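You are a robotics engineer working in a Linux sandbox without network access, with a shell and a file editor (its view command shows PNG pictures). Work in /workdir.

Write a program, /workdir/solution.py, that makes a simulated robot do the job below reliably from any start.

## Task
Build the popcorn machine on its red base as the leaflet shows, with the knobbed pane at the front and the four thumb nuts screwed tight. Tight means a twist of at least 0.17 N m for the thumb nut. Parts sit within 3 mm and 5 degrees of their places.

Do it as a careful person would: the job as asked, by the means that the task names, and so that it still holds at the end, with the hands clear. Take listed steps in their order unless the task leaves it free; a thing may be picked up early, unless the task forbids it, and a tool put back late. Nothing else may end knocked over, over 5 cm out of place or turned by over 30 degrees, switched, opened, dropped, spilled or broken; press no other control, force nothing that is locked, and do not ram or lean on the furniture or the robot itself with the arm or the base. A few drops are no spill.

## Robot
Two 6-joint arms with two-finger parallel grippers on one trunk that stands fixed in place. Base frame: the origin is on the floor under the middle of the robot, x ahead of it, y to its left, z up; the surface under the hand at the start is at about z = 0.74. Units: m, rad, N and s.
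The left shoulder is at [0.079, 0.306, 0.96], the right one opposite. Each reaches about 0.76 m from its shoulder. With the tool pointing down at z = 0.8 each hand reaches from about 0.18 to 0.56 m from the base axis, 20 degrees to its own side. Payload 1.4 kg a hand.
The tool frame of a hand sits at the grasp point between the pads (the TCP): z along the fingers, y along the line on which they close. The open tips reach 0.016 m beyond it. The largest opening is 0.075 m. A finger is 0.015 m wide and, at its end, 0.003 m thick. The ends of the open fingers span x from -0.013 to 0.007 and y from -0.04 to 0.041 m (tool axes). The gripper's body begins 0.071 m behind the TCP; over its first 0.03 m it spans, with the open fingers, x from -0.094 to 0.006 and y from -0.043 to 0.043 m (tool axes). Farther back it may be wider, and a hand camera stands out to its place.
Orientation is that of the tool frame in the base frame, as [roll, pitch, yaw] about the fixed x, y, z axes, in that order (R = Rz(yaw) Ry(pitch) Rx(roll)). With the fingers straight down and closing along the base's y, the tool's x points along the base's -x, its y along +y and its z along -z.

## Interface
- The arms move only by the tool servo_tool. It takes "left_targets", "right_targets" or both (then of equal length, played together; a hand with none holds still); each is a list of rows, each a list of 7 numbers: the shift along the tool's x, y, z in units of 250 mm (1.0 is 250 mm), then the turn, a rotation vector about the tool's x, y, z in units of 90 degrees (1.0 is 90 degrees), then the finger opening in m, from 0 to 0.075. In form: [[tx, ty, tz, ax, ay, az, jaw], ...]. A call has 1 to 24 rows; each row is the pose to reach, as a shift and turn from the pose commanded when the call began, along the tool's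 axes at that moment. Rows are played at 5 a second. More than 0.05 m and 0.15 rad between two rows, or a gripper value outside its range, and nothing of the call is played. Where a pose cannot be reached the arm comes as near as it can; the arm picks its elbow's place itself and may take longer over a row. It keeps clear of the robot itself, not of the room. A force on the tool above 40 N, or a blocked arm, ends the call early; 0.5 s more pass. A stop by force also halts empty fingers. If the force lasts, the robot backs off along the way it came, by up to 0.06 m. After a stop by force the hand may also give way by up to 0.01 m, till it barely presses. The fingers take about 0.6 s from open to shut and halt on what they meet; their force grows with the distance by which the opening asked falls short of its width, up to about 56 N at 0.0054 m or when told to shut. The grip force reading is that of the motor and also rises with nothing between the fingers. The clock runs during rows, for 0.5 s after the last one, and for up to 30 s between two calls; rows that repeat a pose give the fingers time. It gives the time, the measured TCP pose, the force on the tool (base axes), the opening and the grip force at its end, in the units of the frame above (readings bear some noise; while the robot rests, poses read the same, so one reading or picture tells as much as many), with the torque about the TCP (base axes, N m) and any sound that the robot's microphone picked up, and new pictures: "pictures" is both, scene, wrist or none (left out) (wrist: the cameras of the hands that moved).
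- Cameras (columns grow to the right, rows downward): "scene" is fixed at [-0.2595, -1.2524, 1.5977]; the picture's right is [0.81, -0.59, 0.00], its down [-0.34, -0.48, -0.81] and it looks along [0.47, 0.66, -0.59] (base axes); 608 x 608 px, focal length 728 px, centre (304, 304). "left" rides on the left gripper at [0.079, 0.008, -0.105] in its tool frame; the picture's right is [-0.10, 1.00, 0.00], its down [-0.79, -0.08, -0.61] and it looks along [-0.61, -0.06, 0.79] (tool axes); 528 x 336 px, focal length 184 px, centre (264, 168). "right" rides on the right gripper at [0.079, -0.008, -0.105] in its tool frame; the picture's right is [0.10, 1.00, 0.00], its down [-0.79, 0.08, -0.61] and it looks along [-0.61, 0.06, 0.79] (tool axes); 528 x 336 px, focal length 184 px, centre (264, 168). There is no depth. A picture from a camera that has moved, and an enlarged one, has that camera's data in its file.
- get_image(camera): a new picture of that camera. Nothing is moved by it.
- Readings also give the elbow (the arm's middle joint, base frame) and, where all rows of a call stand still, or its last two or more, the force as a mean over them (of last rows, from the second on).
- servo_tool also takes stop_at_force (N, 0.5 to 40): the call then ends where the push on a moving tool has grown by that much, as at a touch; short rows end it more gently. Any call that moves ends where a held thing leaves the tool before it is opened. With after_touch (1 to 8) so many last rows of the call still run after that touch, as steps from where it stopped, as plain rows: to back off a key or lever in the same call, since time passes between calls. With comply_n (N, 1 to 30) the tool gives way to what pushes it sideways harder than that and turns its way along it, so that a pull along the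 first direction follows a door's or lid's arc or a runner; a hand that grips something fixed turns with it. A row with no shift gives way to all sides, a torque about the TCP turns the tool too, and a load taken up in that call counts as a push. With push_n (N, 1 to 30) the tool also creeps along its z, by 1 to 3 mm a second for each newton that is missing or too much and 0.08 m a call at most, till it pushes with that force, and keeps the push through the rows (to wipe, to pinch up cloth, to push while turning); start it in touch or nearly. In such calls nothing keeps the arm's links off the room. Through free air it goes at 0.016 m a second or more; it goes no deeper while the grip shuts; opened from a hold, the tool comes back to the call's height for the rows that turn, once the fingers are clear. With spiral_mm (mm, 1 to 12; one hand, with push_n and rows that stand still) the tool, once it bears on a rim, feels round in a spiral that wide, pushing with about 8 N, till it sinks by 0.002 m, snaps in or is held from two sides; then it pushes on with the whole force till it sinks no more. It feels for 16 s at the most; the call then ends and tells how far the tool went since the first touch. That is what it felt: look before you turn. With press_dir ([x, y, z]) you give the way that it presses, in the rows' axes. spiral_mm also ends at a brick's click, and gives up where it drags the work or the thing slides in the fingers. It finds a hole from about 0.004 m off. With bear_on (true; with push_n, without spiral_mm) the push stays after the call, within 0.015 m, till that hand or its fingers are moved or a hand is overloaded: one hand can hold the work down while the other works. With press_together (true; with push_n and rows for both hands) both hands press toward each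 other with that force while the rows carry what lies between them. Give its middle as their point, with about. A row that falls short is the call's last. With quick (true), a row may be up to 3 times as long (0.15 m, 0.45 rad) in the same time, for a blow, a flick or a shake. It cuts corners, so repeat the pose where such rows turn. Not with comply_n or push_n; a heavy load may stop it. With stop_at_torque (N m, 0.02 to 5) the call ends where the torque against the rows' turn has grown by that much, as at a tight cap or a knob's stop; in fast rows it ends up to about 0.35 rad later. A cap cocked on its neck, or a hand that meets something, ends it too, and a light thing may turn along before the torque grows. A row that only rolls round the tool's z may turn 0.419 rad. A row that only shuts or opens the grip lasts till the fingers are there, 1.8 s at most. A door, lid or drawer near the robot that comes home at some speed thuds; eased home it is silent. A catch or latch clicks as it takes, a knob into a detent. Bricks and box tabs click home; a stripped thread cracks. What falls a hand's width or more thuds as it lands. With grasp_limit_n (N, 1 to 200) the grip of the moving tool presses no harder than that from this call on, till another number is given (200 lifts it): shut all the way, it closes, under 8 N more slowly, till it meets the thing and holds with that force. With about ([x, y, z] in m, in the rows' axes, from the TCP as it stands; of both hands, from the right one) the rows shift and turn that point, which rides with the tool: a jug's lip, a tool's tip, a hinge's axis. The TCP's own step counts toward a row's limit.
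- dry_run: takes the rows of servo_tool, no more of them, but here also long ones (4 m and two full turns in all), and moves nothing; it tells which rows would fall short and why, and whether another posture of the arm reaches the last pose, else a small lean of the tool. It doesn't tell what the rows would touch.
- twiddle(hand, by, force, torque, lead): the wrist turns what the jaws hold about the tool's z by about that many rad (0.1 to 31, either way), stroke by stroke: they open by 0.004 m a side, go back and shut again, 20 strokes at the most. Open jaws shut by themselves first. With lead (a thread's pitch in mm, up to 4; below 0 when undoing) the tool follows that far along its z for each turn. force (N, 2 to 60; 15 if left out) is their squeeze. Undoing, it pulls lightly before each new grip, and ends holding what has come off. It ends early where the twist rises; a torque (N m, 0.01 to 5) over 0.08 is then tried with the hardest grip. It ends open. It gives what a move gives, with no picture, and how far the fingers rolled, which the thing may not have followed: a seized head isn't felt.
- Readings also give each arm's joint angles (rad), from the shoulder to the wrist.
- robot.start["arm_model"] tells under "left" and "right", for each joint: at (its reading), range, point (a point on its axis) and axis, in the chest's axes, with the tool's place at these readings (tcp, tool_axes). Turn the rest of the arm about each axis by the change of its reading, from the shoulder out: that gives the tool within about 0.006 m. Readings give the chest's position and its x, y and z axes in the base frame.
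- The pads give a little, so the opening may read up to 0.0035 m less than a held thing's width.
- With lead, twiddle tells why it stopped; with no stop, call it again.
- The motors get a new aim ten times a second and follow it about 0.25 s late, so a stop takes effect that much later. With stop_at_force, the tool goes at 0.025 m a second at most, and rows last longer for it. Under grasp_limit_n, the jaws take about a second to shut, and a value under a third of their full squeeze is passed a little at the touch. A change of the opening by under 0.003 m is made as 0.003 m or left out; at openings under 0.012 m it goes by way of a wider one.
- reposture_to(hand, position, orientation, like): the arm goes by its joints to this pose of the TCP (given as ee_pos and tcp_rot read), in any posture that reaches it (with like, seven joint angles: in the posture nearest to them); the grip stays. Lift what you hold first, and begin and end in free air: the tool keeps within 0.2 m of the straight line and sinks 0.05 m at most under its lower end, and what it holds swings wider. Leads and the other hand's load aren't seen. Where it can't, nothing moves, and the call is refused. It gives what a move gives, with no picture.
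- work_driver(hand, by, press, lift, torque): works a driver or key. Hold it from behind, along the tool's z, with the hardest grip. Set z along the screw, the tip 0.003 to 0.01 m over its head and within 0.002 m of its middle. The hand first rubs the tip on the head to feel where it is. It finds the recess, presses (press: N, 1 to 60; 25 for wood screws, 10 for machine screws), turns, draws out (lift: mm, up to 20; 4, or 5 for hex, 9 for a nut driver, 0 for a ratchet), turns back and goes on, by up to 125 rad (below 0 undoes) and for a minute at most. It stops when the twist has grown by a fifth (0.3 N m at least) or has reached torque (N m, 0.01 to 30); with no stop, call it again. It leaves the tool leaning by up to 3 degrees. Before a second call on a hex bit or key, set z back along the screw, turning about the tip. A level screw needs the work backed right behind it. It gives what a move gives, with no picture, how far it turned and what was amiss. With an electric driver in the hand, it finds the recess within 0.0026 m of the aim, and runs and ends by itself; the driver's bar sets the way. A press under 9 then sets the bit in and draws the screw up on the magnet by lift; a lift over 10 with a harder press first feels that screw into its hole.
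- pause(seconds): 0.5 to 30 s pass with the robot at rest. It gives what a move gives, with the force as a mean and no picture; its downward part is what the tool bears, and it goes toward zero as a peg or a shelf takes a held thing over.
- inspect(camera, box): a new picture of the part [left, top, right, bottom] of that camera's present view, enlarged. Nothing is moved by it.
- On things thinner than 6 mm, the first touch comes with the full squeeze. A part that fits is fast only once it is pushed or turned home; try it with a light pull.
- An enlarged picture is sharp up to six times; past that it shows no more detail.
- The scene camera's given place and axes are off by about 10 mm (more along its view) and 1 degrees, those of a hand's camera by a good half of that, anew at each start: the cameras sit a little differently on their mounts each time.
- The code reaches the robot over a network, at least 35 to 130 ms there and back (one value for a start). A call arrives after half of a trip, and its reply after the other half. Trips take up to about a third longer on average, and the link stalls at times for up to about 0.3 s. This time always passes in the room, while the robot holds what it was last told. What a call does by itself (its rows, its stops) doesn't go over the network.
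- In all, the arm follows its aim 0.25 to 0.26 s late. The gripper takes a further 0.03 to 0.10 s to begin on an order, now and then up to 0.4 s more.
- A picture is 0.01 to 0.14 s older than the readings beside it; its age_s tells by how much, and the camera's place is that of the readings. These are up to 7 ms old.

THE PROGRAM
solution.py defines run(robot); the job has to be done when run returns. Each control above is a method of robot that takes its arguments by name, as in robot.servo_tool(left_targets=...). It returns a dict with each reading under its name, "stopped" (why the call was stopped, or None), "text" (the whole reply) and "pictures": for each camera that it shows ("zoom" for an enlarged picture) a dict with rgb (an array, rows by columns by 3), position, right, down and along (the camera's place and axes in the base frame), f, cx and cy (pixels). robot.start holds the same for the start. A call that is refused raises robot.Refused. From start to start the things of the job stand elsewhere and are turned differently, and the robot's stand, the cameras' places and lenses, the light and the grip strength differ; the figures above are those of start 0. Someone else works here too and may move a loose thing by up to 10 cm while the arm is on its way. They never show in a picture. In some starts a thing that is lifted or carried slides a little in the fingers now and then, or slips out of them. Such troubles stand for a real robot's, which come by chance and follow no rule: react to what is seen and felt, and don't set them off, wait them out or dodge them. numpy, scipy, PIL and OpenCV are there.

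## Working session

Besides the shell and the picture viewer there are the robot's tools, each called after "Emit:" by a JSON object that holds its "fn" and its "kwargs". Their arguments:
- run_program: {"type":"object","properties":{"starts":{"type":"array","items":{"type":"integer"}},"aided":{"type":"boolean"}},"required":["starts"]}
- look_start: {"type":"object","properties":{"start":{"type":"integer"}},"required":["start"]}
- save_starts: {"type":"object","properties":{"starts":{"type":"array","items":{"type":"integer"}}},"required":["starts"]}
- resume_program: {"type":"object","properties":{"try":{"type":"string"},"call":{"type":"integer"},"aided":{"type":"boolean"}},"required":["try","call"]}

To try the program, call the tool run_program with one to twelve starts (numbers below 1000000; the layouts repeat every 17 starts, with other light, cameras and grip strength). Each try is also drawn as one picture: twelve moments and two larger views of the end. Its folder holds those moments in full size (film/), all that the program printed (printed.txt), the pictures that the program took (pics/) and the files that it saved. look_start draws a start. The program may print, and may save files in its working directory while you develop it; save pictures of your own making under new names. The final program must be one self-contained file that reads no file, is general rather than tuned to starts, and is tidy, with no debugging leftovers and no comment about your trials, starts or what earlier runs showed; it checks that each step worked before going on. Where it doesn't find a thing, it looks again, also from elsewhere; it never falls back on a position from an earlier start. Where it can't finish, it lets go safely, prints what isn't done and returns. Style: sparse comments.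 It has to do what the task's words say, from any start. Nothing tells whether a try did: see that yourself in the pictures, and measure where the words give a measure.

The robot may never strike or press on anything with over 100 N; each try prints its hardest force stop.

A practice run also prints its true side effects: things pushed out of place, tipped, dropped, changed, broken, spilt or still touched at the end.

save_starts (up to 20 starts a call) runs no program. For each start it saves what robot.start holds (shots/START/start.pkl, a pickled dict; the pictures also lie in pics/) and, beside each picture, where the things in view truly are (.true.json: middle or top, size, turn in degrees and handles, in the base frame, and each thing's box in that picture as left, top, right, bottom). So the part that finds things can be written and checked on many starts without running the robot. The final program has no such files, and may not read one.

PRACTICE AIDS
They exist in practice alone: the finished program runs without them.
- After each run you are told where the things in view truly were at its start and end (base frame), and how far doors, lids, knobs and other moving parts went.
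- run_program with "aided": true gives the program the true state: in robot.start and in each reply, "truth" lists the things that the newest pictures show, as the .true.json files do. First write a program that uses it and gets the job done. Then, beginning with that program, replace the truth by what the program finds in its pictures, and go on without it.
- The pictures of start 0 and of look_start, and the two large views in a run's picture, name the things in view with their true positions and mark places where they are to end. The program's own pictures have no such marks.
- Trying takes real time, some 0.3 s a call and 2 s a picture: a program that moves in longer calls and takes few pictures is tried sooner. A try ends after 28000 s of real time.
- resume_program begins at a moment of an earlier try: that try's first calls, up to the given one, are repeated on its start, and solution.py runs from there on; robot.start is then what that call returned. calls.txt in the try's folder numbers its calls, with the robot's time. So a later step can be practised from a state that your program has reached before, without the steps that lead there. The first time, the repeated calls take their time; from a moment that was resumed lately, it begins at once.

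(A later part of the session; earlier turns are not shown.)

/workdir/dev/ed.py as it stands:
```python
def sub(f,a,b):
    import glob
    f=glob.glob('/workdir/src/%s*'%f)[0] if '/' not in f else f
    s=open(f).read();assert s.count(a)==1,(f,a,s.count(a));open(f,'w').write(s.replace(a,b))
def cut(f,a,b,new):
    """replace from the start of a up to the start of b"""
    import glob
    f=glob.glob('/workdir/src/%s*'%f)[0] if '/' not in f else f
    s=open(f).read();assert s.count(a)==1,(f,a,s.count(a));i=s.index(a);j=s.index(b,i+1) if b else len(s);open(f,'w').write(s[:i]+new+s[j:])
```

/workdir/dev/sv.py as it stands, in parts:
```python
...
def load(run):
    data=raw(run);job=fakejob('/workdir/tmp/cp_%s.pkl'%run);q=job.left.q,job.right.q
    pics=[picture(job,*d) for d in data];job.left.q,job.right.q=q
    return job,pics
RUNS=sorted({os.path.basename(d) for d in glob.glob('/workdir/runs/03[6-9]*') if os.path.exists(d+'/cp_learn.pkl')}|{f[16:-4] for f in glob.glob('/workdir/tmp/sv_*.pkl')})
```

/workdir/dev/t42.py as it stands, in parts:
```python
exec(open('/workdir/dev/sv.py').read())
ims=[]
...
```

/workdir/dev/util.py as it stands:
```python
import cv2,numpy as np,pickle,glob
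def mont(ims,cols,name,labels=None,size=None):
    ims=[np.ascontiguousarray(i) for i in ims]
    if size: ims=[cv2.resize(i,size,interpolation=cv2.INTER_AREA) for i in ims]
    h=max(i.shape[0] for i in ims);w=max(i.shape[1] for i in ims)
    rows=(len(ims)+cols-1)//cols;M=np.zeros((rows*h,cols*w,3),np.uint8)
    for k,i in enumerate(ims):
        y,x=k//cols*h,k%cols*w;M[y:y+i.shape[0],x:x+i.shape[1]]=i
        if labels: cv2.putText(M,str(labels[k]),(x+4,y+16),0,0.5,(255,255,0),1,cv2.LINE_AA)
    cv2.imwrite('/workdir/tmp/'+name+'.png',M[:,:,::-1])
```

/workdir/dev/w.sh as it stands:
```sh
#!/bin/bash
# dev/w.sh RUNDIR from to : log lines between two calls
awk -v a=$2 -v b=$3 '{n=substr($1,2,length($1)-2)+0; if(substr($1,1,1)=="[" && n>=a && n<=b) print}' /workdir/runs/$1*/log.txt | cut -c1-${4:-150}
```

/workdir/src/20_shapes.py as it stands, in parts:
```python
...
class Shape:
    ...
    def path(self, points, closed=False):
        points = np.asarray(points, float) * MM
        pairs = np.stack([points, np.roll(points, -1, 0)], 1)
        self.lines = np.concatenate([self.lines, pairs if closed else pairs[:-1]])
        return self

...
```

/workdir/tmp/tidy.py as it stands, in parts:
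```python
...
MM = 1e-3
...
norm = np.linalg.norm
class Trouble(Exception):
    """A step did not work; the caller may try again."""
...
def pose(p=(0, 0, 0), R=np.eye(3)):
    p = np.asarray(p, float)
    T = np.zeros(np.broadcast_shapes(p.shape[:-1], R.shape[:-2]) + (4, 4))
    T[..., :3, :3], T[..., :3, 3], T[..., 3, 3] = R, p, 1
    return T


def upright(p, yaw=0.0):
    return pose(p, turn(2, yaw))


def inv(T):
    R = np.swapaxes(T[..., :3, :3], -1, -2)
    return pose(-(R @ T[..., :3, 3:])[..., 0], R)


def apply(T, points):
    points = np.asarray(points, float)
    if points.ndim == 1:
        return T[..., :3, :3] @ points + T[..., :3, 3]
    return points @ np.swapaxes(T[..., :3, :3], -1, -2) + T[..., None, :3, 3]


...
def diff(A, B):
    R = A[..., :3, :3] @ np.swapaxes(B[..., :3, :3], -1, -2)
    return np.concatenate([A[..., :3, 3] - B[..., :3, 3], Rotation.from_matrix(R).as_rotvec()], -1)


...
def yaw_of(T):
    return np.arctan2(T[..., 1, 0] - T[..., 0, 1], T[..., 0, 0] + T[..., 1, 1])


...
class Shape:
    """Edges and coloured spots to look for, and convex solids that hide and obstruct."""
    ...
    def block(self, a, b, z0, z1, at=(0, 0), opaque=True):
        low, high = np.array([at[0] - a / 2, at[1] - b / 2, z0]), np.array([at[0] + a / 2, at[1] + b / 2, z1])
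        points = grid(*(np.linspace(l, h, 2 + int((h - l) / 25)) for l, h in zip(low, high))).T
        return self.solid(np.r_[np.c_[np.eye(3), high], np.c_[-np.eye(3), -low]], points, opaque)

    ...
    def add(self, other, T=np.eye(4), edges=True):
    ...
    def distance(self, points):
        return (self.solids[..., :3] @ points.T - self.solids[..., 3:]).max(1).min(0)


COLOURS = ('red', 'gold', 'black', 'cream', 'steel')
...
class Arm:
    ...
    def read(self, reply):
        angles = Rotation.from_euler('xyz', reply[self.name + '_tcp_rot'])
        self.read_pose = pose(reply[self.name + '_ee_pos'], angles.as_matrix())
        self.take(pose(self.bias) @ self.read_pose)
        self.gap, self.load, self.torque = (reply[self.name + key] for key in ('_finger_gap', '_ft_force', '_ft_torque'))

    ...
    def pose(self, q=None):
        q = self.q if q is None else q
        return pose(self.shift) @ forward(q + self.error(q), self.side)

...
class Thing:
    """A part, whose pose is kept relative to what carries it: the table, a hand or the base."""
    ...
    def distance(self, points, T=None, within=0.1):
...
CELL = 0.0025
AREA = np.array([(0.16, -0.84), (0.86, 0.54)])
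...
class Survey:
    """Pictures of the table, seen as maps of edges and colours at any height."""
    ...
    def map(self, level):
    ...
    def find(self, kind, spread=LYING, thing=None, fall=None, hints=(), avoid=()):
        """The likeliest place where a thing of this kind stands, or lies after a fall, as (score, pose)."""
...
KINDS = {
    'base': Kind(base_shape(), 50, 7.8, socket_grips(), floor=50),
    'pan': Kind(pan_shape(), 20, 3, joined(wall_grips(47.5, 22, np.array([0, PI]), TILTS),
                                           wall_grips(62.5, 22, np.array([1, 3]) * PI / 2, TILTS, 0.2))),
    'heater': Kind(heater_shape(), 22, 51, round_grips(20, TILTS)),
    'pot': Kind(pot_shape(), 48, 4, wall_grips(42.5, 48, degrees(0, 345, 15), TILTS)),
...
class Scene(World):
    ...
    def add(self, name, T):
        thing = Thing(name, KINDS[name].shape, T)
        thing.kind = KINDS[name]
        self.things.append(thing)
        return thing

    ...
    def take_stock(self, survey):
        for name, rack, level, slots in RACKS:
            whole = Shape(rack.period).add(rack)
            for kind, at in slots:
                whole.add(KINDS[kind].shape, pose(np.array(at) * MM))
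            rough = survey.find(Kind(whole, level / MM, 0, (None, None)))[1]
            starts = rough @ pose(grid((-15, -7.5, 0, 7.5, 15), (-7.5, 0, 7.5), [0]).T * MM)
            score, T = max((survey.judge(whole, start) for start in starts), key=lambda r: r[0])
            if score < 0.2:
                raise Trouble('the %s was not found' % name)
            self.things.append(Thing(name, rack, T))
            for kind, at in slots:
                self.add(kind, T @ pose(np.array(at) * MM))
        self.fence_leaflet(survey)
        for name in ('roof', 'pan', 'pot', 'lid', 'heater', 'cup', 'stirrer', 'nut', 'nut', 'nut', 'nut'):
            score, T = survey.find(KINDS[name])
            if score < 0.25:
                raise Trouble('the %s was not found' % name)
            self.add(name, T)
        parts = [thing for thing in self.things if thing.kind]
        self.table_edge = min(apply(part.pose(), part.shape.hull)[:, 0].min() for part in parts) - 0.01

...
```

View /workdir/tmp/x.png

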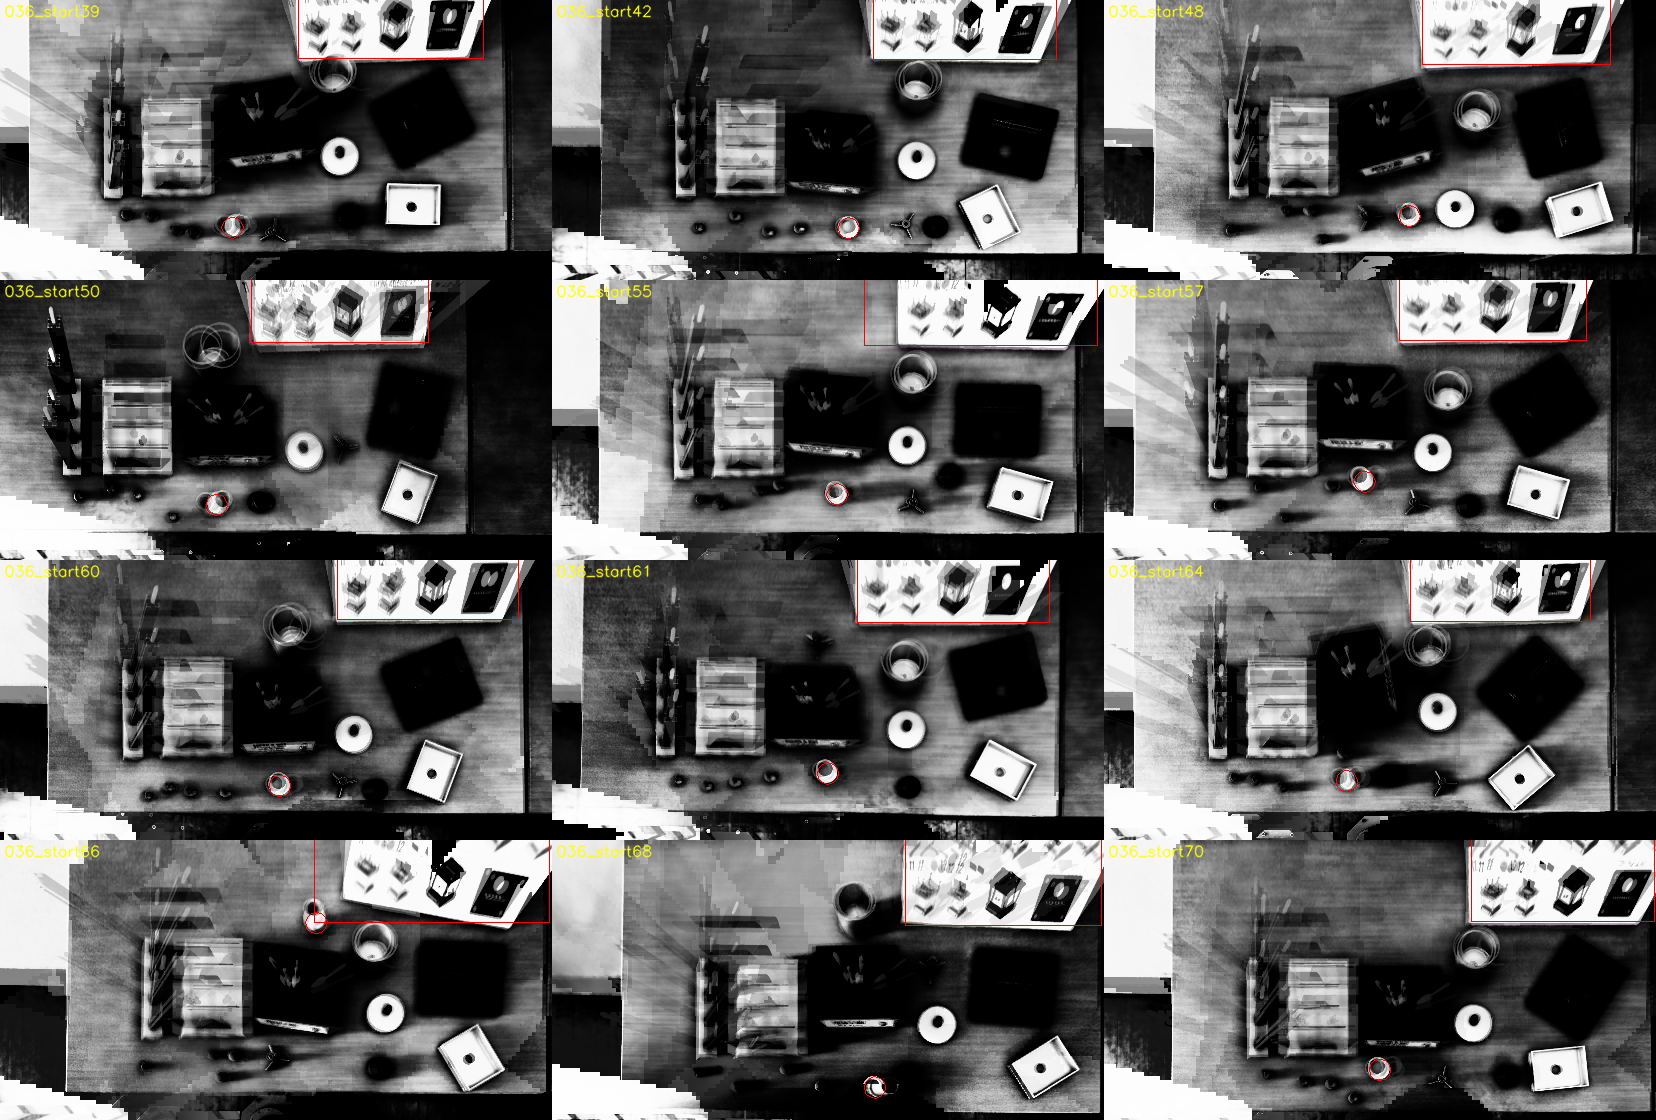

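```bash
cd /workdir && cat > dev/e1.py <<'EOF'
from ed import *
cut('70','        self.fence_leaflet(survey)\n        for name in',None,'''        missing = self.stock(survey, ('roof', 'pan', 'lid', 'pot', 'heater', 'cup', 'stirrer', 'nut', 'nut', 'nut', 'nut'), 0.42)
        self.fence_leaflet(survey)
        missing = self.stock(survey, missing, 0.25)
        if missing:
            raise Trouble('the %s was not found' % missing[0])
        parts = [thing for thing in self.things if thing.kind and thing.name != 'cup']
        self.table_edge = min(apply(part.pose(), part.shape.hull)[:, 0].min() for part in parts) - 0.01

    def stock(self, survey, names, bar):
        """Add the parts that show at least this clearly; gives the names of the others."""
        missing = []
        for name in names:
            score, T = survey.find(KINDS[name])
            log('stock', name, round(score, 2), T[:3, 3] * 1000)
            if score > bar:
                self.add(name, T)
            else:
                missing.append(name)
        return missing

    def fence_leaflet(self, survey):
        """The leaflet on its stand shows as a large, pale, printed patch at the back."""
        layers, cells = survey.map(0.008), np.dstack([survey.cells, np.full(survey.cells.shape[:2], self.table + 0.015)])
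        pale = (layers[..., 2 + COLOURS.index('cream')] > 0.7) & (cells[..., 0] > 0.55)
        pale &= np.min([thing.distance(cells) for thing in self.things], 0) > 0.025
        pale = cv2.morphologyEx(cv2.morphologyEx(np.uint8(pale), cv2.MORPH_OPEN, np.ones((3, 3))), cv2.MORPH_CLOSE, np.ones((9, 9)))
        count, labels, stats, _ = cv2.connectedComponentsWithStats(pale)
        patches = [labels == k for k in range(1, count) if stats[k, cv2.CC_STAT_AREA] * CELL ** 2 > 0.012 and stats[k, cv2.CC_STAT_WIDTH] * CELL > 0.25]
        for patch in sorted(patches, key=lambda patch: -norm(layers[patch, :2], axis=1).sum()):
            edge = patch.argmax(0)[patch.any(0)]
            T = upright(self.table * Z, np.arctan(np.median(edge[:-40] - edge[40:]) / 40).clip(-0.4, 0.4))
            points = apply(inv(T), cells[patch])
            front, (right, left) = np.percentile(points[:, 0], 2), np.percentile(points[:, 1], (1, 99))
            shape = Shape()
            for k in range(4):
                shape.block(200, (left - right) / MM, 0, 70 + 60 * k, (100 + 25 * k, 0))
            for back in np.arange(0, 0.06, 0.01):
                fence = Thing('leaflet', shape, T @ pose((front + back, (left + right) / 2, 0)))
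                log('leaflet', fence.pose()[:3, 3] * 1000, round(yaw_of(T), 2), round(norm(layers[patch, :2], axis=1).sum()))
                if min(fence.distance(thing.points()).min() for thing in self.things) > 0:
                    return self.things.append(fence)
''')
EOF
cd dev && python e1.py && cd .. && cat > dev/t43.py <<'EOF'
exec(open('/workdir/dev/sv.py').read())
ims=[];LOG=[]
def log(*a): LOG.append(a)
for r in RUNS:
    job,pics=load(r);old=job.things;job.things=old[:1];LOG.clear();t0=time.time();sv=Survey(job,pics)
    try: job.take_stock(sv)
    except Trouble as e: print('TROUBLE',e)
    bad=[(t.name,t.pose()[:2,3]) for t in job.things if t.kind and min(norm(diff(t.pose(),o.pose())*(1,1,1,0,0,.05*(t.name=='roof'))) for o in old if o.name==t.name)>.008]
    print(r[9:],'%.0fs'%(time.time()-t0),' '.join('%s %d'%(a[1][:3],a[2]*100) for a in LOG if a[0]=='stock'),[a[1:] for a in LOG if a[0]=='leaflet'],'edge %.3f'%job.table_edge,bad,flush=True)
    M=sv.map(.008);im=np.uint8(M[...,5]*255)[...,None].repeat(3,2)
    for t in job.things:
        P=(apply(t.pose(),t.shape.hull)[:,:2]-AREA[0])/CELL;cv2.polylines(im,[cv2.convexHull(np.int32(P[:,::-1]))],True,(255,0,0),1)
    ims.append(im[::-1,::-1])
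mont(ims,3,'x',RUNS)
EOF
time python dev/t43.py
```

```text
39 34s roo 71 pan 81 lid 74 pot 66 hea 55 cup 73 sti 54 nut 60 nut 55 nut 54 nut 50 [(array([ 713.752, -440.062,  738.459]), np.float64(0.02), 2475)] edge 0.245 []
42 36s roo 76 pan 74 lid 78 pot 80 hea 35 cup 79 sti 47 nut 60 nut 57 nut 57 nut 54 hea 35 [(array([ 709.27 , -488.082,  738.655]), np.float64(-0.02), 2829)] edge 0.223 []
48 38s roo 51 pan 71 lid 69 pot 72 hea 42 cup 71 sti 44 nut 66 nut 56 nut 52 nut 49 hea 42 [(array([ 699.691, -494.515,  738.349]), np.float64(0.05), 3148)] edge 0.237 []
50 31s roo 80 pan 73 lid 70 pot 70 hea 45 cup 68 sti 52 nut 61 nut 61 nut 59 nut 55 [(array([ 702.5  , -308.75 ,  738.899]), np.float64(0.0), 2109)] edge 0.240 []
55 35s roo 78 pan 81 lid 76 pot 76 hea 51 cup 74 sti 50 nut 62 nut 55 nut 54 nut 50 [(array([ 694.925, -530.498,  738.525]), np.float64(-0.02), 3692)] edge 0.246 []
57 36s roo 69 pan 72 lid 72 pot 74 hea 39 cup 68 sti 40 nut 57 nut 56 nut 55 nut 55 hea 39 sti 40 [(array([ 707.877, -432.397,  738.483]), np.float64(0.02), 2697)] edge 0.241 []
60 33s roo 85 pan 73 lid 76 pot 73 hea 42 cup 72 sti 56 nut 62 nut 57 nut 55 nut 55 [(array([ 707.5  , -528.75 ,  738.593]), np.float64(0.0), 2423)] edge 0.242 []
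61 36s roo 74 pan 65 lid 73 pot 72 hea 36 cup 75 sti 31 nut 56 nut 55 nut 54 nut 52 hea 36 sti 31 [(array([ 705.   , -461.25 ,  738.798]), np.float64(0.0), 2926)] edge 0.245 []
64 32s roo 76 pan 84 lid 79 pot 72 hea 56 cup 71 sti 47 nut 63 nut 63 nut 57 nut 57 [(array([ 707.051, -456.022,  738.456]), np.float64(0.05), 2729)] edge 0.226 []
66 32s roo 72 pan 72 lid 74 pot 77 hea 49 cup 59 sti 47 nut 63 nut 51 nut 49 nut 46 [(array([ 672.643, -554.431,  737.933]), np.float64(-0.17), 4385)] edge 0.223 [('cup', array([ 0.653, -0.251]))]
68 31s roo 70 pan 65 lid 75 pot 70 hea 51 cup 45 sti 56 nut 56 nut 56 nut 53 nut 51 [(array([ 645.228, -580.449,  738.75 ]), np.float64(-0.05), 4090)] edge 0.202 []
70 32s roo 81 pan 75 lid 77 pot 80 hea 45 cup 78 sti 56 nut 62 nut 57 nut 56 nut 56 [(array([ 655.   , -606.25 ,  738.365]), np.float64(0.0), 4159)] edge 0.191 []
real	6m46.307s
user	6m50.913s
sys	0m2.950s
```

View /workdir/tmp/x.png

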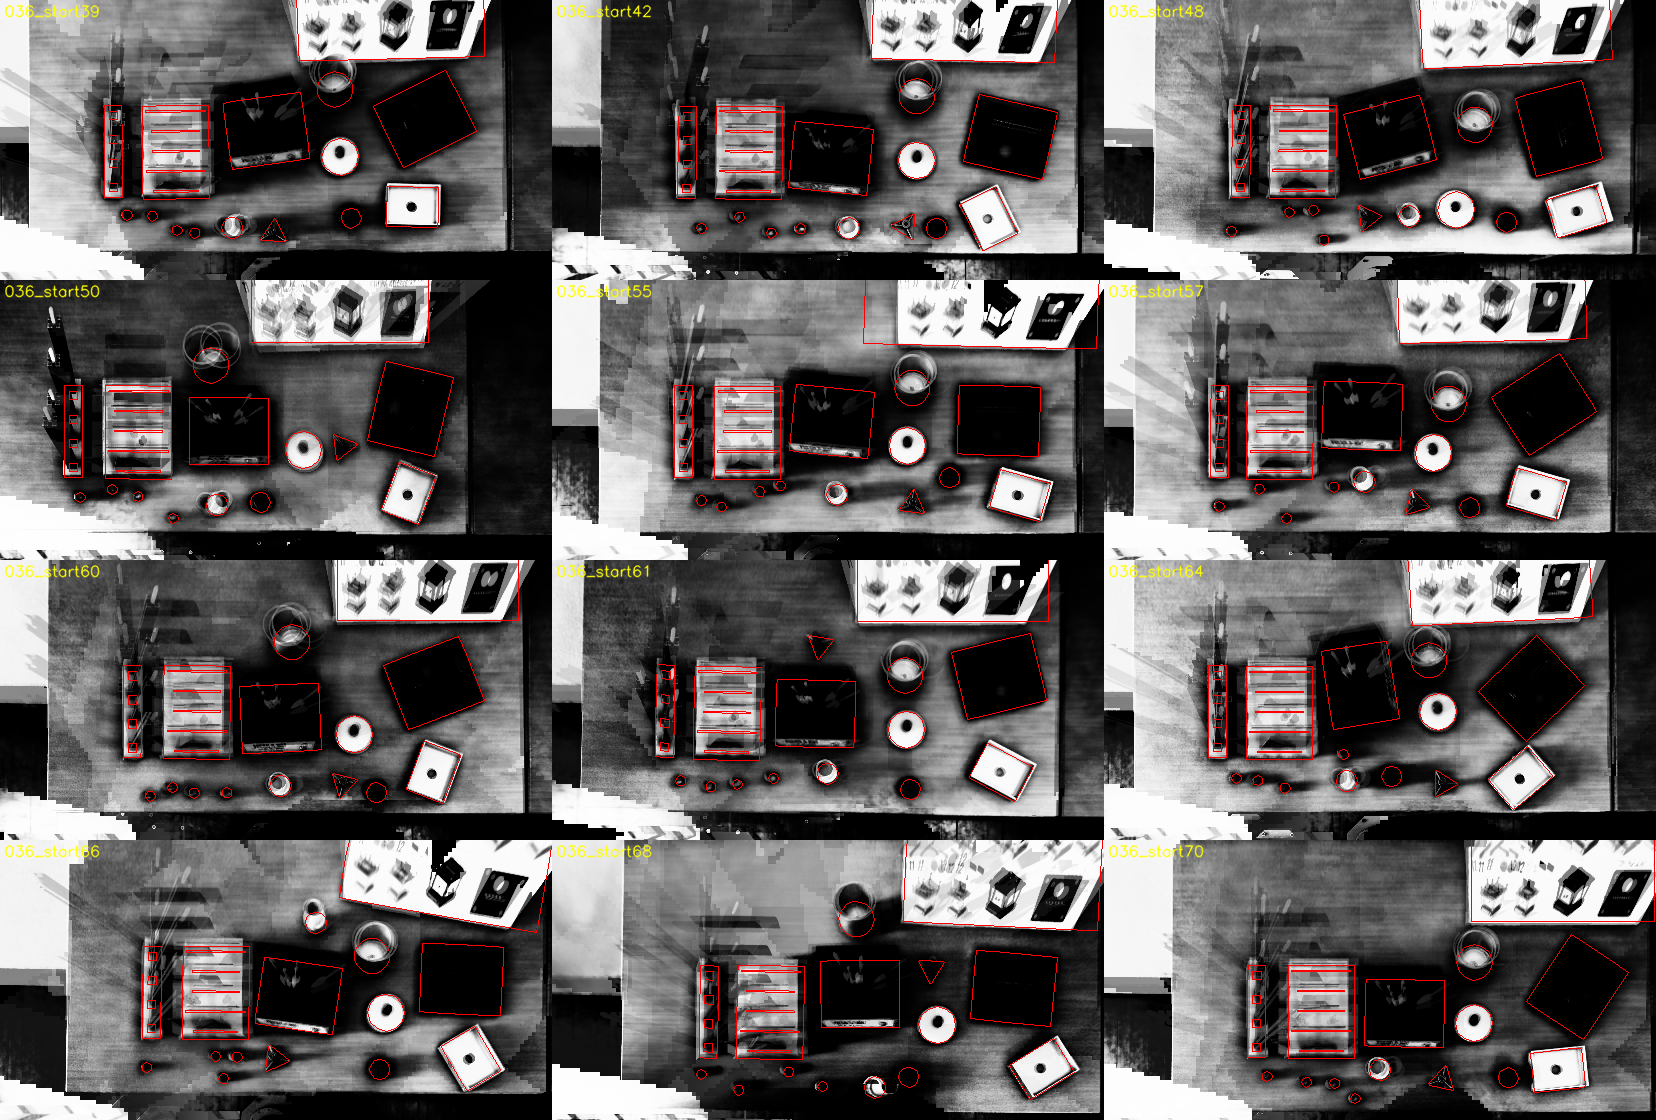

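```bash
cd /workdir && sed -i "s/missing = self.stock(survey, missing, 0.25)/missing = self.stock(survey, missing, 0.2)/" src/70_scene.py; dev/w.sh 036_start48 990 1400 200 | sed 's/np.float64//g;s/array//g' | cut -c1-170; ls runs/036_start48 | grep -E "lost|posture|trouble.*jpg" | tr '\n' ' '
```

```text
[993]    fit 0993_436 base/r 0.00 0.50 [-8.1  8.2  1.1  4.4  1.3 -1.8]
[993]    fit 0993_437 post/r 0.47 0.50 [-1.   1.   1.2 -3.5 -3.1 -0.2]
[993]    fit 0993_438 post/r 0.53 0.50 [-0.2  0.2 -0.3  0.1 -2.4 -0.2]
[993]    fit 0993_439 post/r 0.45 0.50 [-0.4  0.2 -0.  -3.9 -5.6  0.5]
[993]    fit 0993_440 post/r 0.39 0.50 [-0.   0.1 -0.2 -1.5 -1.   0.1]
[993]    fit 0993_441 roof/r 0.67 0.90 [-1.4  1.2  0.8 -7.8 -0.3 -3.1]
[995]    fit 0995_442 base/l 0.61 0.50 [ 2.6 -2.4  1.2 -0.2 -0.7 -0.1]
[995]    fit 0995_443 post/l 0.68 0.68 [-0.1 -0.1 -0.   0.3 -1.5  0.6]
[995]    fit 0995_444 post/l 0.00 0.00 [ 0.3  0.6 -0.1  9.2 -5.2 -4.1]
[995]    fit 0995_445 post/l 0.74 0.33 [ 0.1  0.  -0.4 -4.6  1.7 -2. ]
[995]    fit 0995_446 post/l 0.40 0.50 [ 0.  -0.   0.1  1.1 -2.5  0.1]
[995]    fit 0995_447 roof/l 0.63 0.82 [ 0.2  0.4 -0.2  0.2 -1.8 -1. ]
[995]    sight [-1.4  1.3  0.7 -1.1  0.4  0.5] [-1.3  1.2  0.7 -7.5 -1.1 -3.4] [ 2.2 -1.8  1.  -1.6 -1.3  0. ]
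[995]    leans [([ 0.3, -1. ]), ([-0.7, -1.6]), ([-0.2, -1.5]), ([ 0.1, -1.6])]
[995] PLACED roof [-0.8 -0.5  0.9  6.9 -0.3  1. ] 0.29
[998] CHECKPOINT 13 time 1516
[999] TRUTH 13 [('pan', [-1.0, -1.0, 6.0], 0), ('heater', [-1.0, 1.0, 10.0], 0), ('pot', [-1.0, 1.0, 45.0], 0), ('stirrer', [8.0, 0.0, 42.0], 0), ('lid', [-1.0, 1.0, 78.0
[999] STEP 14 ('nut',) wall 2236 cpu 285 sim 1516
[999] strokes [ 2  0  0  0 15 19 19  1]
[999] direct nut 1.04
[1003]    fit 1003_448 nut/r 0.60 0.60 [ -0.6   4.    4.9   6.3   9.2 -51.9]
[1006]    fit 1006_449 nut/r 0.57 0.53 [ 0.5 -0.4 -0.   0.8 -0.1 -0.3]
[1008] gap nut 23.7
[1009]   ! servo_tool {'stopped': 'stopped in row 5 (right hand): the held thing left the tool; the commanded pose is now the measured one'}
[1010] CHECKPOINT trouble_1010 time 1532
[1010] TROUBLE the nut is not where it was persist>install>fetch>pick>pick>reach>line>steer>send>send:750
[1014] view right 0.26 0.2 0.0 0.0
[1018]    fit 1018_450 nut/r 0.00 0.00 [ 14.8 -15.5   5.4  -9.9  -6.  256.9]
[1020] view left 0.27 0.13 0.0 0.0
[1024]    fit 1024_451 nut/l 0.84 0.94 [ 42.2   1.6   0.8  -0.8 -15.1  30.9]
[1026] view right 0.17 -0.21 0.0 0.0
[1030] locate nut [((0.71), ([ 1.6,  0.4, -2.1])), ((0.18), ([ 9.2, -4.5,  7.3])), ((0.7), ([ 1.6,  0.3, 16.6]))]
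[1030] strokes [ 2  0  0  0 15 19 19  1]
[1030] turn over right 16.51 179.0 99.0 44.0 38.0 [ 332.2 -668.   756.7]
[1035]    fit 1035_452 nut/r 0.76 0.71 [-1.4 -0.3 -0.5  0.3  0.2 -0. ]
[1037]    fit 1037_453 nut/r 0.68 0.51 [ 0.1  0.6 -0.7  0.3  0.3  0.1]
[1040] gap nut 23.3
[1042]    fit 1042_454 nut/r 0.53 0.53 [ 0.5  1.1 -0.4 10.6 -3.1  0.1]
[1046]    fit 1046_455 nut/r 0.65 0.41 [ 0.1  0.1  0.8  4.1 -7.8 -1.5]
[1054] CHECKPOINT trouble_1054 time 1615
[1054] TROUBLE the nut is not where it was persist>install>fetch:1634
[1055] view right 0.26 0.27 0.0 0.0
[1059]    fit 1059_456 nut/r 0.00 0.57 [  12.1   -2.    -2.3    2.    10.  -104.2]
[1061] view left 0.63 0.99 0.0 0.0
[1066]    fit 1066_457 nut/l 0.00 0.51 [   9.7   -8.6    2.   -18.8    4.2 -327.6]
[1069] locate nut [((0.12), ([ 9.3,  2.4, -0.1])), ((0.24), ([ 0.4, -5.2, 12.4])), ((0.14), ([ 9.3,  2.4, 17.1]))]
[1069] view right 0.16 0.22 0.0 0.0
[1072] locate nut [((0.11), ([ 11. ,   5.1, -13.3])), ((0.25), ([ 0.8,  1.4, -0.1])), ((0.13), ([11.6,  4.7,  3.6]))]
[1074] locate nut [((0.02), ([-123. ,  162.6,    0. ])), ((0.13), ([ 10.1, 217.9,  12.4])), ((0.02), ([-118.8,  169.8,   16.7]))]
[1074] view right 0.2 0.86 0.18 0.0
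[1077] locate nut [((0.0), ([293.9,  -1.6, -11.8])), ((0.0), ([-10.9, -62.4,   0.1])), ((0.0), ([298.2,  -2.8,   5.7]))]
[1123] locate nut [((0.02), ([ 134.4, 1095.4,   -0. ])), ((0.02), ([ 140.5, 1097.8,   12.4])), ((0.01), ([ 135.5, 1096.8,   17.2]))]
[1167] locate nut [((0.02), ([-131.8,  298.3,    0.2])), ((0.02), ([-131.5,  289.9,   12.5])), ((0.02), ([-131.7,  296.5,   17.3]))]
[1168] CHECKPOINT trouble_1168 time 1758
[1168] TROUBLE the nut was not found again persist>refind>search:2332
[1168] view right 0.26 0.38 0.0 0.0
[1172]    fit 1172_458 nut/r 0.00 0.41 [ 14.2   3.3  -3.2 -11.9   2.6 -51.5]
[1174] view left 0.55 0.87 0.0 0.0
[1179]    fit 1179_459 nut/l 0.00 0.69 [ 13.5 -21.   -0.1   7.1  -8.9  33.9]
[1182] locate nut [((0.12), ([ 8. ,  0.7, -0. ])), ((0.18), ([  4.8, -12. ,  13. ])), ((0.15), ([ 9. , -0.1, 17.3]))]
[1182] view right 0.16 0.14 0.0 0.0
[1185] locate nut [((0.08), ([  2.8,   4.6, -17.3])), ((0.24), ([-8.1, -0.8, -3.3])), ((0.11), ([3.7, 3.2, 0.8]))]
[1187] locate nut [((0.02), ([-132.8,  175.3,    0.2])), ((0.02), ([-132.6,  169. ,   12.2])), ((0.02), ([-132.5,  174.6,   17.4]))]
[1231] locate nut [((0.0), ([341.4, 286.3,   0.3])), ((0.01), ([-103.3,  437.1,   12.4])), ((0.0), ([344.9, 282.4,  17.7]))]
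[1275] locate nut [((0.0), ([-160. , 1140.6,   -0.1])), ((0.0), ([  12.6, -111. ,   12. ])), ((0.0), ([-160.3, 1141.9,   17. ]))]
[1276] CHECKPOINT trouble_1276 time 1897
[1276] TROUBLE the nut was not found again persist>refind>search:2332
[1276] view right 0.29 0.37 0.0 0.0
[1280]    fit 1280_460 nut/r 0.00 0.77 [  9.9  -1.7   1.7  -4.8   2.4 120.2]
[1282] view left 0.77 0.97 0.0 0.0
[1286]    fit 1286_461 nut/l 0.00 0.40 [  12.6   -7.2    0.7   -0.5    3.9 -119. ]
[1288] locate nut [((0.11), ([ 8.5,  0. , -0.1])), ((0.18), ([ 5.4, -4.8, 12.3])), ((0.14), ([10.9,  0.4, 17.2]))]
[1288] view right 0.16 0.31 0.0 0.0
[1291] locate nut [((0.1), ([  3. ,   1.5, -12.3])), ((0.37), ([-7.1,  2.7,  4. ])), ((0.14), ([3. , 2. , 5.6]))]
[1291] strokes [ 2  0  0  0 15 19 19  1]
[1291] turn over right 5.03 93.0 23.0 28.0 44.0 [ 518.  -695.3  745.6]
[1296]    fit 1296_462 nut/r 0.48 0.50 [-0.9  0.6  4.5  1.9 -3.4 39.5]
[1302]    fit 1302_463 nut/r 0.00 0.40 [ -0.5  -2.4  -0.1   0.7   0.6 -22.6]
[1304] CHECKPOINT trouble_1304 time 1949
[1304] TROUBLE the nut is not where it was persist>install>fetch>turn_over>relay>pick>pick>grasp:1517
[1305] view right 0.26 0.35 0.0 0.0
[1309]    fit 1309_464 nut/r 0.51 0.74 [  1.3   1.2   0.9   0.5  -0.9 -12.5]
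[1311] view right 0.17 0.06 0.0 0.0
[1314] locate nut [((0.11), ([ 11.3,   2.8, -21.1])), ((0.33), ([ 0.7, -0.6, -4.9])), ((0.14), ([10.4,  3.1, -4.2]))]
[1314] strokes [ 2  0  0  0 15 19 19  1]
[1314] turn over right 4.92 91.0 24.0 20.0 47.0 [ 486.5 -689.5  745.8]
[1320]    fit 1320_465 nut/r 0.51 0.37 [-2.4 -0.2  4.8  6.8 -1.4  4.8]
[1325]    fit 1325_466 nut/r 0.55 0.46 [-1.9 -1.5 -1.   0.1 -0.2 -0.8]
[1328] gap nut 23.3
[1331]    fit 1331_467 nut/r 0.67 0.43 [-0.5 -0.2 -0.8 -3.2  5.9  0.3]
[1334]    fit 1334_468 nut/r 0.71 0.60 [ 0.4 -0.2 -0.1 -1.6 -3.3  0. ]
[1341] CHECKPOINT trouble_1341 time 2002
[1341] TROUBLE the nut is not where it was persist>install>fetch:1634
[1342] view right 0.26 0.54 0.0 0.0
[1346]    fit 1346_469 nut/r 0.65 0.96 [ 3.2  1.3  6.7 -5.4 -2.1 12.9]
[1348] view right 0.16 0.58 0.0 0.0
[1351] locate nut [((0.64), ([-0.2, -0.5, -1.3])), ((0.21), ([ 9.7, -5.4,  6.1])), ((0.35), ([ 0.9, -0.8, 15.8]))]
[1351] strokes [ 2  0  0  0 15 19 19  1]
[1351] direct nut 1.22
[1356]    fit 1356_470 nut/r 0.65 0.98 [-0.4  0.9  0.5 -6.5  1.9 -6.2]
[1358]    fit 1358_471 nut/r 0.59 0.90 [-0.9 -0.5 -0.7 -0.8  0.3  0. ]
[1360] gap nut 23.4
[1363]    fit 1363_472 nut/r 0.61 0.54 [  0.3  -1.1   0.2 -20.8  -4.2   0. ]
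[1365] view left 0.37 0.98 0.0 0.0
[1369]    fit 1369_473 nut/r 0.63 0.64 [ 0.1  0.1 -0.   0.3 -2.4  0. ]
[1373]    fit 1373_474 roof/r 0.66 0.34 [ 1.1  0.5  0.5 -0.1 -2.1  2.3]
[1373]    fit 1373_475 frame/r 0.61 0.93 [-3.5 -2.4  2.2  2.9 -8.5 -3.8]
[1373]    fit 1373_476 nut/r 0.62 0.60 [ 0.4  0.   0.3 -0.1 -0.7 -0.3]
[1375]    fit 1375_477 roof/l 0.73 0.88 [ 2.9  1.7  2.  -0.8  0.5  1.5]
[1375]    fit 1375_478 frame/l 0.56 0.85 [ 0.1  1.2 -0.9 -2.4  8.7  2. ]
[1375]    fit 1375_479 nut/l 0.50 0.52 [ 1.1  1.9 -1.4 -0.2  0.4  0.7]
[1375]    sight [ 0.7  0.2 -0.3  0.3 -2.1  0.6] [ 1.1  2.2 -1.3  5.6 -2.4  0.5] [ 3.   2.4  1.4 -0.2  2.4  1.7]
[1375]    leans [([ 0.7, -1.5]), ([ 0.7, -1.5])]
[1375] hover [-1.3  0.1 -3.4 -3.5 -3.2 -0. ]
[1379]    fit 1379_480 roof/r 0.62 0.32 [-0.5  0.6 -0.  -0.1 -0.9 -1.4]
[1379]    fit 1379_481 frame/r 0.41 0.92 [-0.3 -1.   0.   0.   0.  -0.2]
[1379]    fit 1379_482 nut/r 0.50 0.54 [-1.  -1.6  1.  -4.5  3.1 -0.2]
[1381]    fit 1381_483 roof/l 0.69 0.88 [ 2.9  1.6  2.5 -0.7  0.6  1.8]
[1381]    fit 1381_484 frame/l 0.49 0.74 [ 0.3  0.4 -0.  -0.   0.   0.2]
[1381]    fit 1381_485 nut/l 0.54 0.43 [ 1.   1.8 -1.5 -2.   1.6  0.6]
[1381]    sight [-0.2  0.1 -0.5  0.1  0.6 -0.1] [-0.   0.1 -0.  -0.8  0.9 -0.2] [ 3.   2.2  1.9 -0.   2.2  1.5]
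[1381]    leans [([ 0.7, -1.5]), ([ 0.7, -1.5])]
[1381] hover [-0.3 -1.   0.   0.6 -1.5  0. ]
[1382]   settle 3 -1.5 [-0.4  0.7  1.4  4.9  6.4  4. ] [ 0.9  0.2 -1.4]
[1383]   settle 4 1.3 [ 1.4  1.3 -1.4  1.3 -3.4 -0.9] [-0.2 -0.3 -1.9]
[1384]   settle 5 1.6 [ 0.7  0.7 -1.6 -2.  -2.5 -2.1] [ 0.2 -0.3 -3.1]
[1386]    fit 1386_486 roof/r 0.57 0.26 [-0.8  0.3  0.  -0.3 -0.7 -4.9]
[1386]    fit 1386_487 frame/r 0.00 0.50 [ 0.4 -1.2  0.6 -2.9 -5.2  1.4]
[1386]    fit 1386_488 nut/r 0.50 0.43 [-1.4 -1.1  1.   8.9 -6.3  0.7]
[1388]    fit 1388_489 roof/l 0.69 0.89 [ 3.4  1.8  2.2 -0.2  0.8  1.8]
[1388]    fit 1388_490 frame/l 0.00 0.50 [ 1.2 -2.  -0.   2.9  2.7 -0.5]
[1388]    fit 1388_491 nut/l 0.52 0.48 [ 2.6  1.5 -2.6 -0.8 -1.9  7.8]
[1388]    sight [-0.6 -0.4  0.2 -0.3 -0.  -0.6] [  0.4   0.1  -0.2  18.  -11.1   0.1] [3.6 2.6 1.5 0.9 2.8 2. ]
[1388]    leans [([ 0.7, -1.5]), ([ 0.7, -1.5])]
[1388]   PROBE [-0.1  0.5  6.9]
[1393]   nut turned [-0.  -2.1  5.5] [0.03, -0.16, 0.09]
lost_1017.png lost_1023.png lost_1058.png lost_1065.png lost_1171.png lost_1178.png lost_1279.png lost_1285.png lost_1308.png lost_1345.png posture_1030.png posture_1072.png posture_1077.png posture_1185.png posture_1291.png posture_1314.png posture_1351.png trouble_1009.jpg trouble_1053.jpg trouble_1167.jpg trouble_1275.jpg trouble_1303.jpg trouble_1340.jpg 
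```

```bash
cd /workdir && grep -n "def nut_shape" -A9 src/20_shapes.py; python - <<'EOF'
import sys;sys.path.insert(0,'dev')
from util import *
d='runs/036_start48/';ims=[cv2.imread(d+f)[...,::-1] for f in('posture_1030.png','posture_1072.png','posture_1185.png','posture_1291.png','posture_1314.png','posture_1351.png')]
for k in(462,463,465):
    ims.append(cv2.imread(glob.glob(d+'fits/*_%d.jpg'%k)[0])[...,::-1])
mont(ims,3,'x')
EOF
```

```text
204:def nut_shape(d=24.6, z0=4, z1=14.3, collar=17.1, hole=6.4, h=17.8):
205-    shape = Shape().cone(d, z0, d, z1).ring(d, z0).ring(d, z1).cone(collar, 0, collar, z0).ring(collar, 0).ring(hole, 0)
206-    shape.paint('gold', circle(12, 0, 6))
207-    return shape.drum(d, z1, 10, h - 0.5).paint('gold', circle(14, h - 1, 6)).paint('gold', circle(d, 9))
208-
209-
210-def cup_shape(d=40.5, h=42, inner=36, flange=53.2, f0=18.3, f1=21):
211-    shape = Shape().cone(d - 1, f1, d, h).ring(d, h).ring(inner, h).cone(flange, f0, flange, f1).ring(flange, f0).ring(flange, f1)
212-    return shape.drum(d - 3, 0, d - 1, f0).paint('cream', circle(38, h)).paint('cream', circle(d, 32))
213-
```

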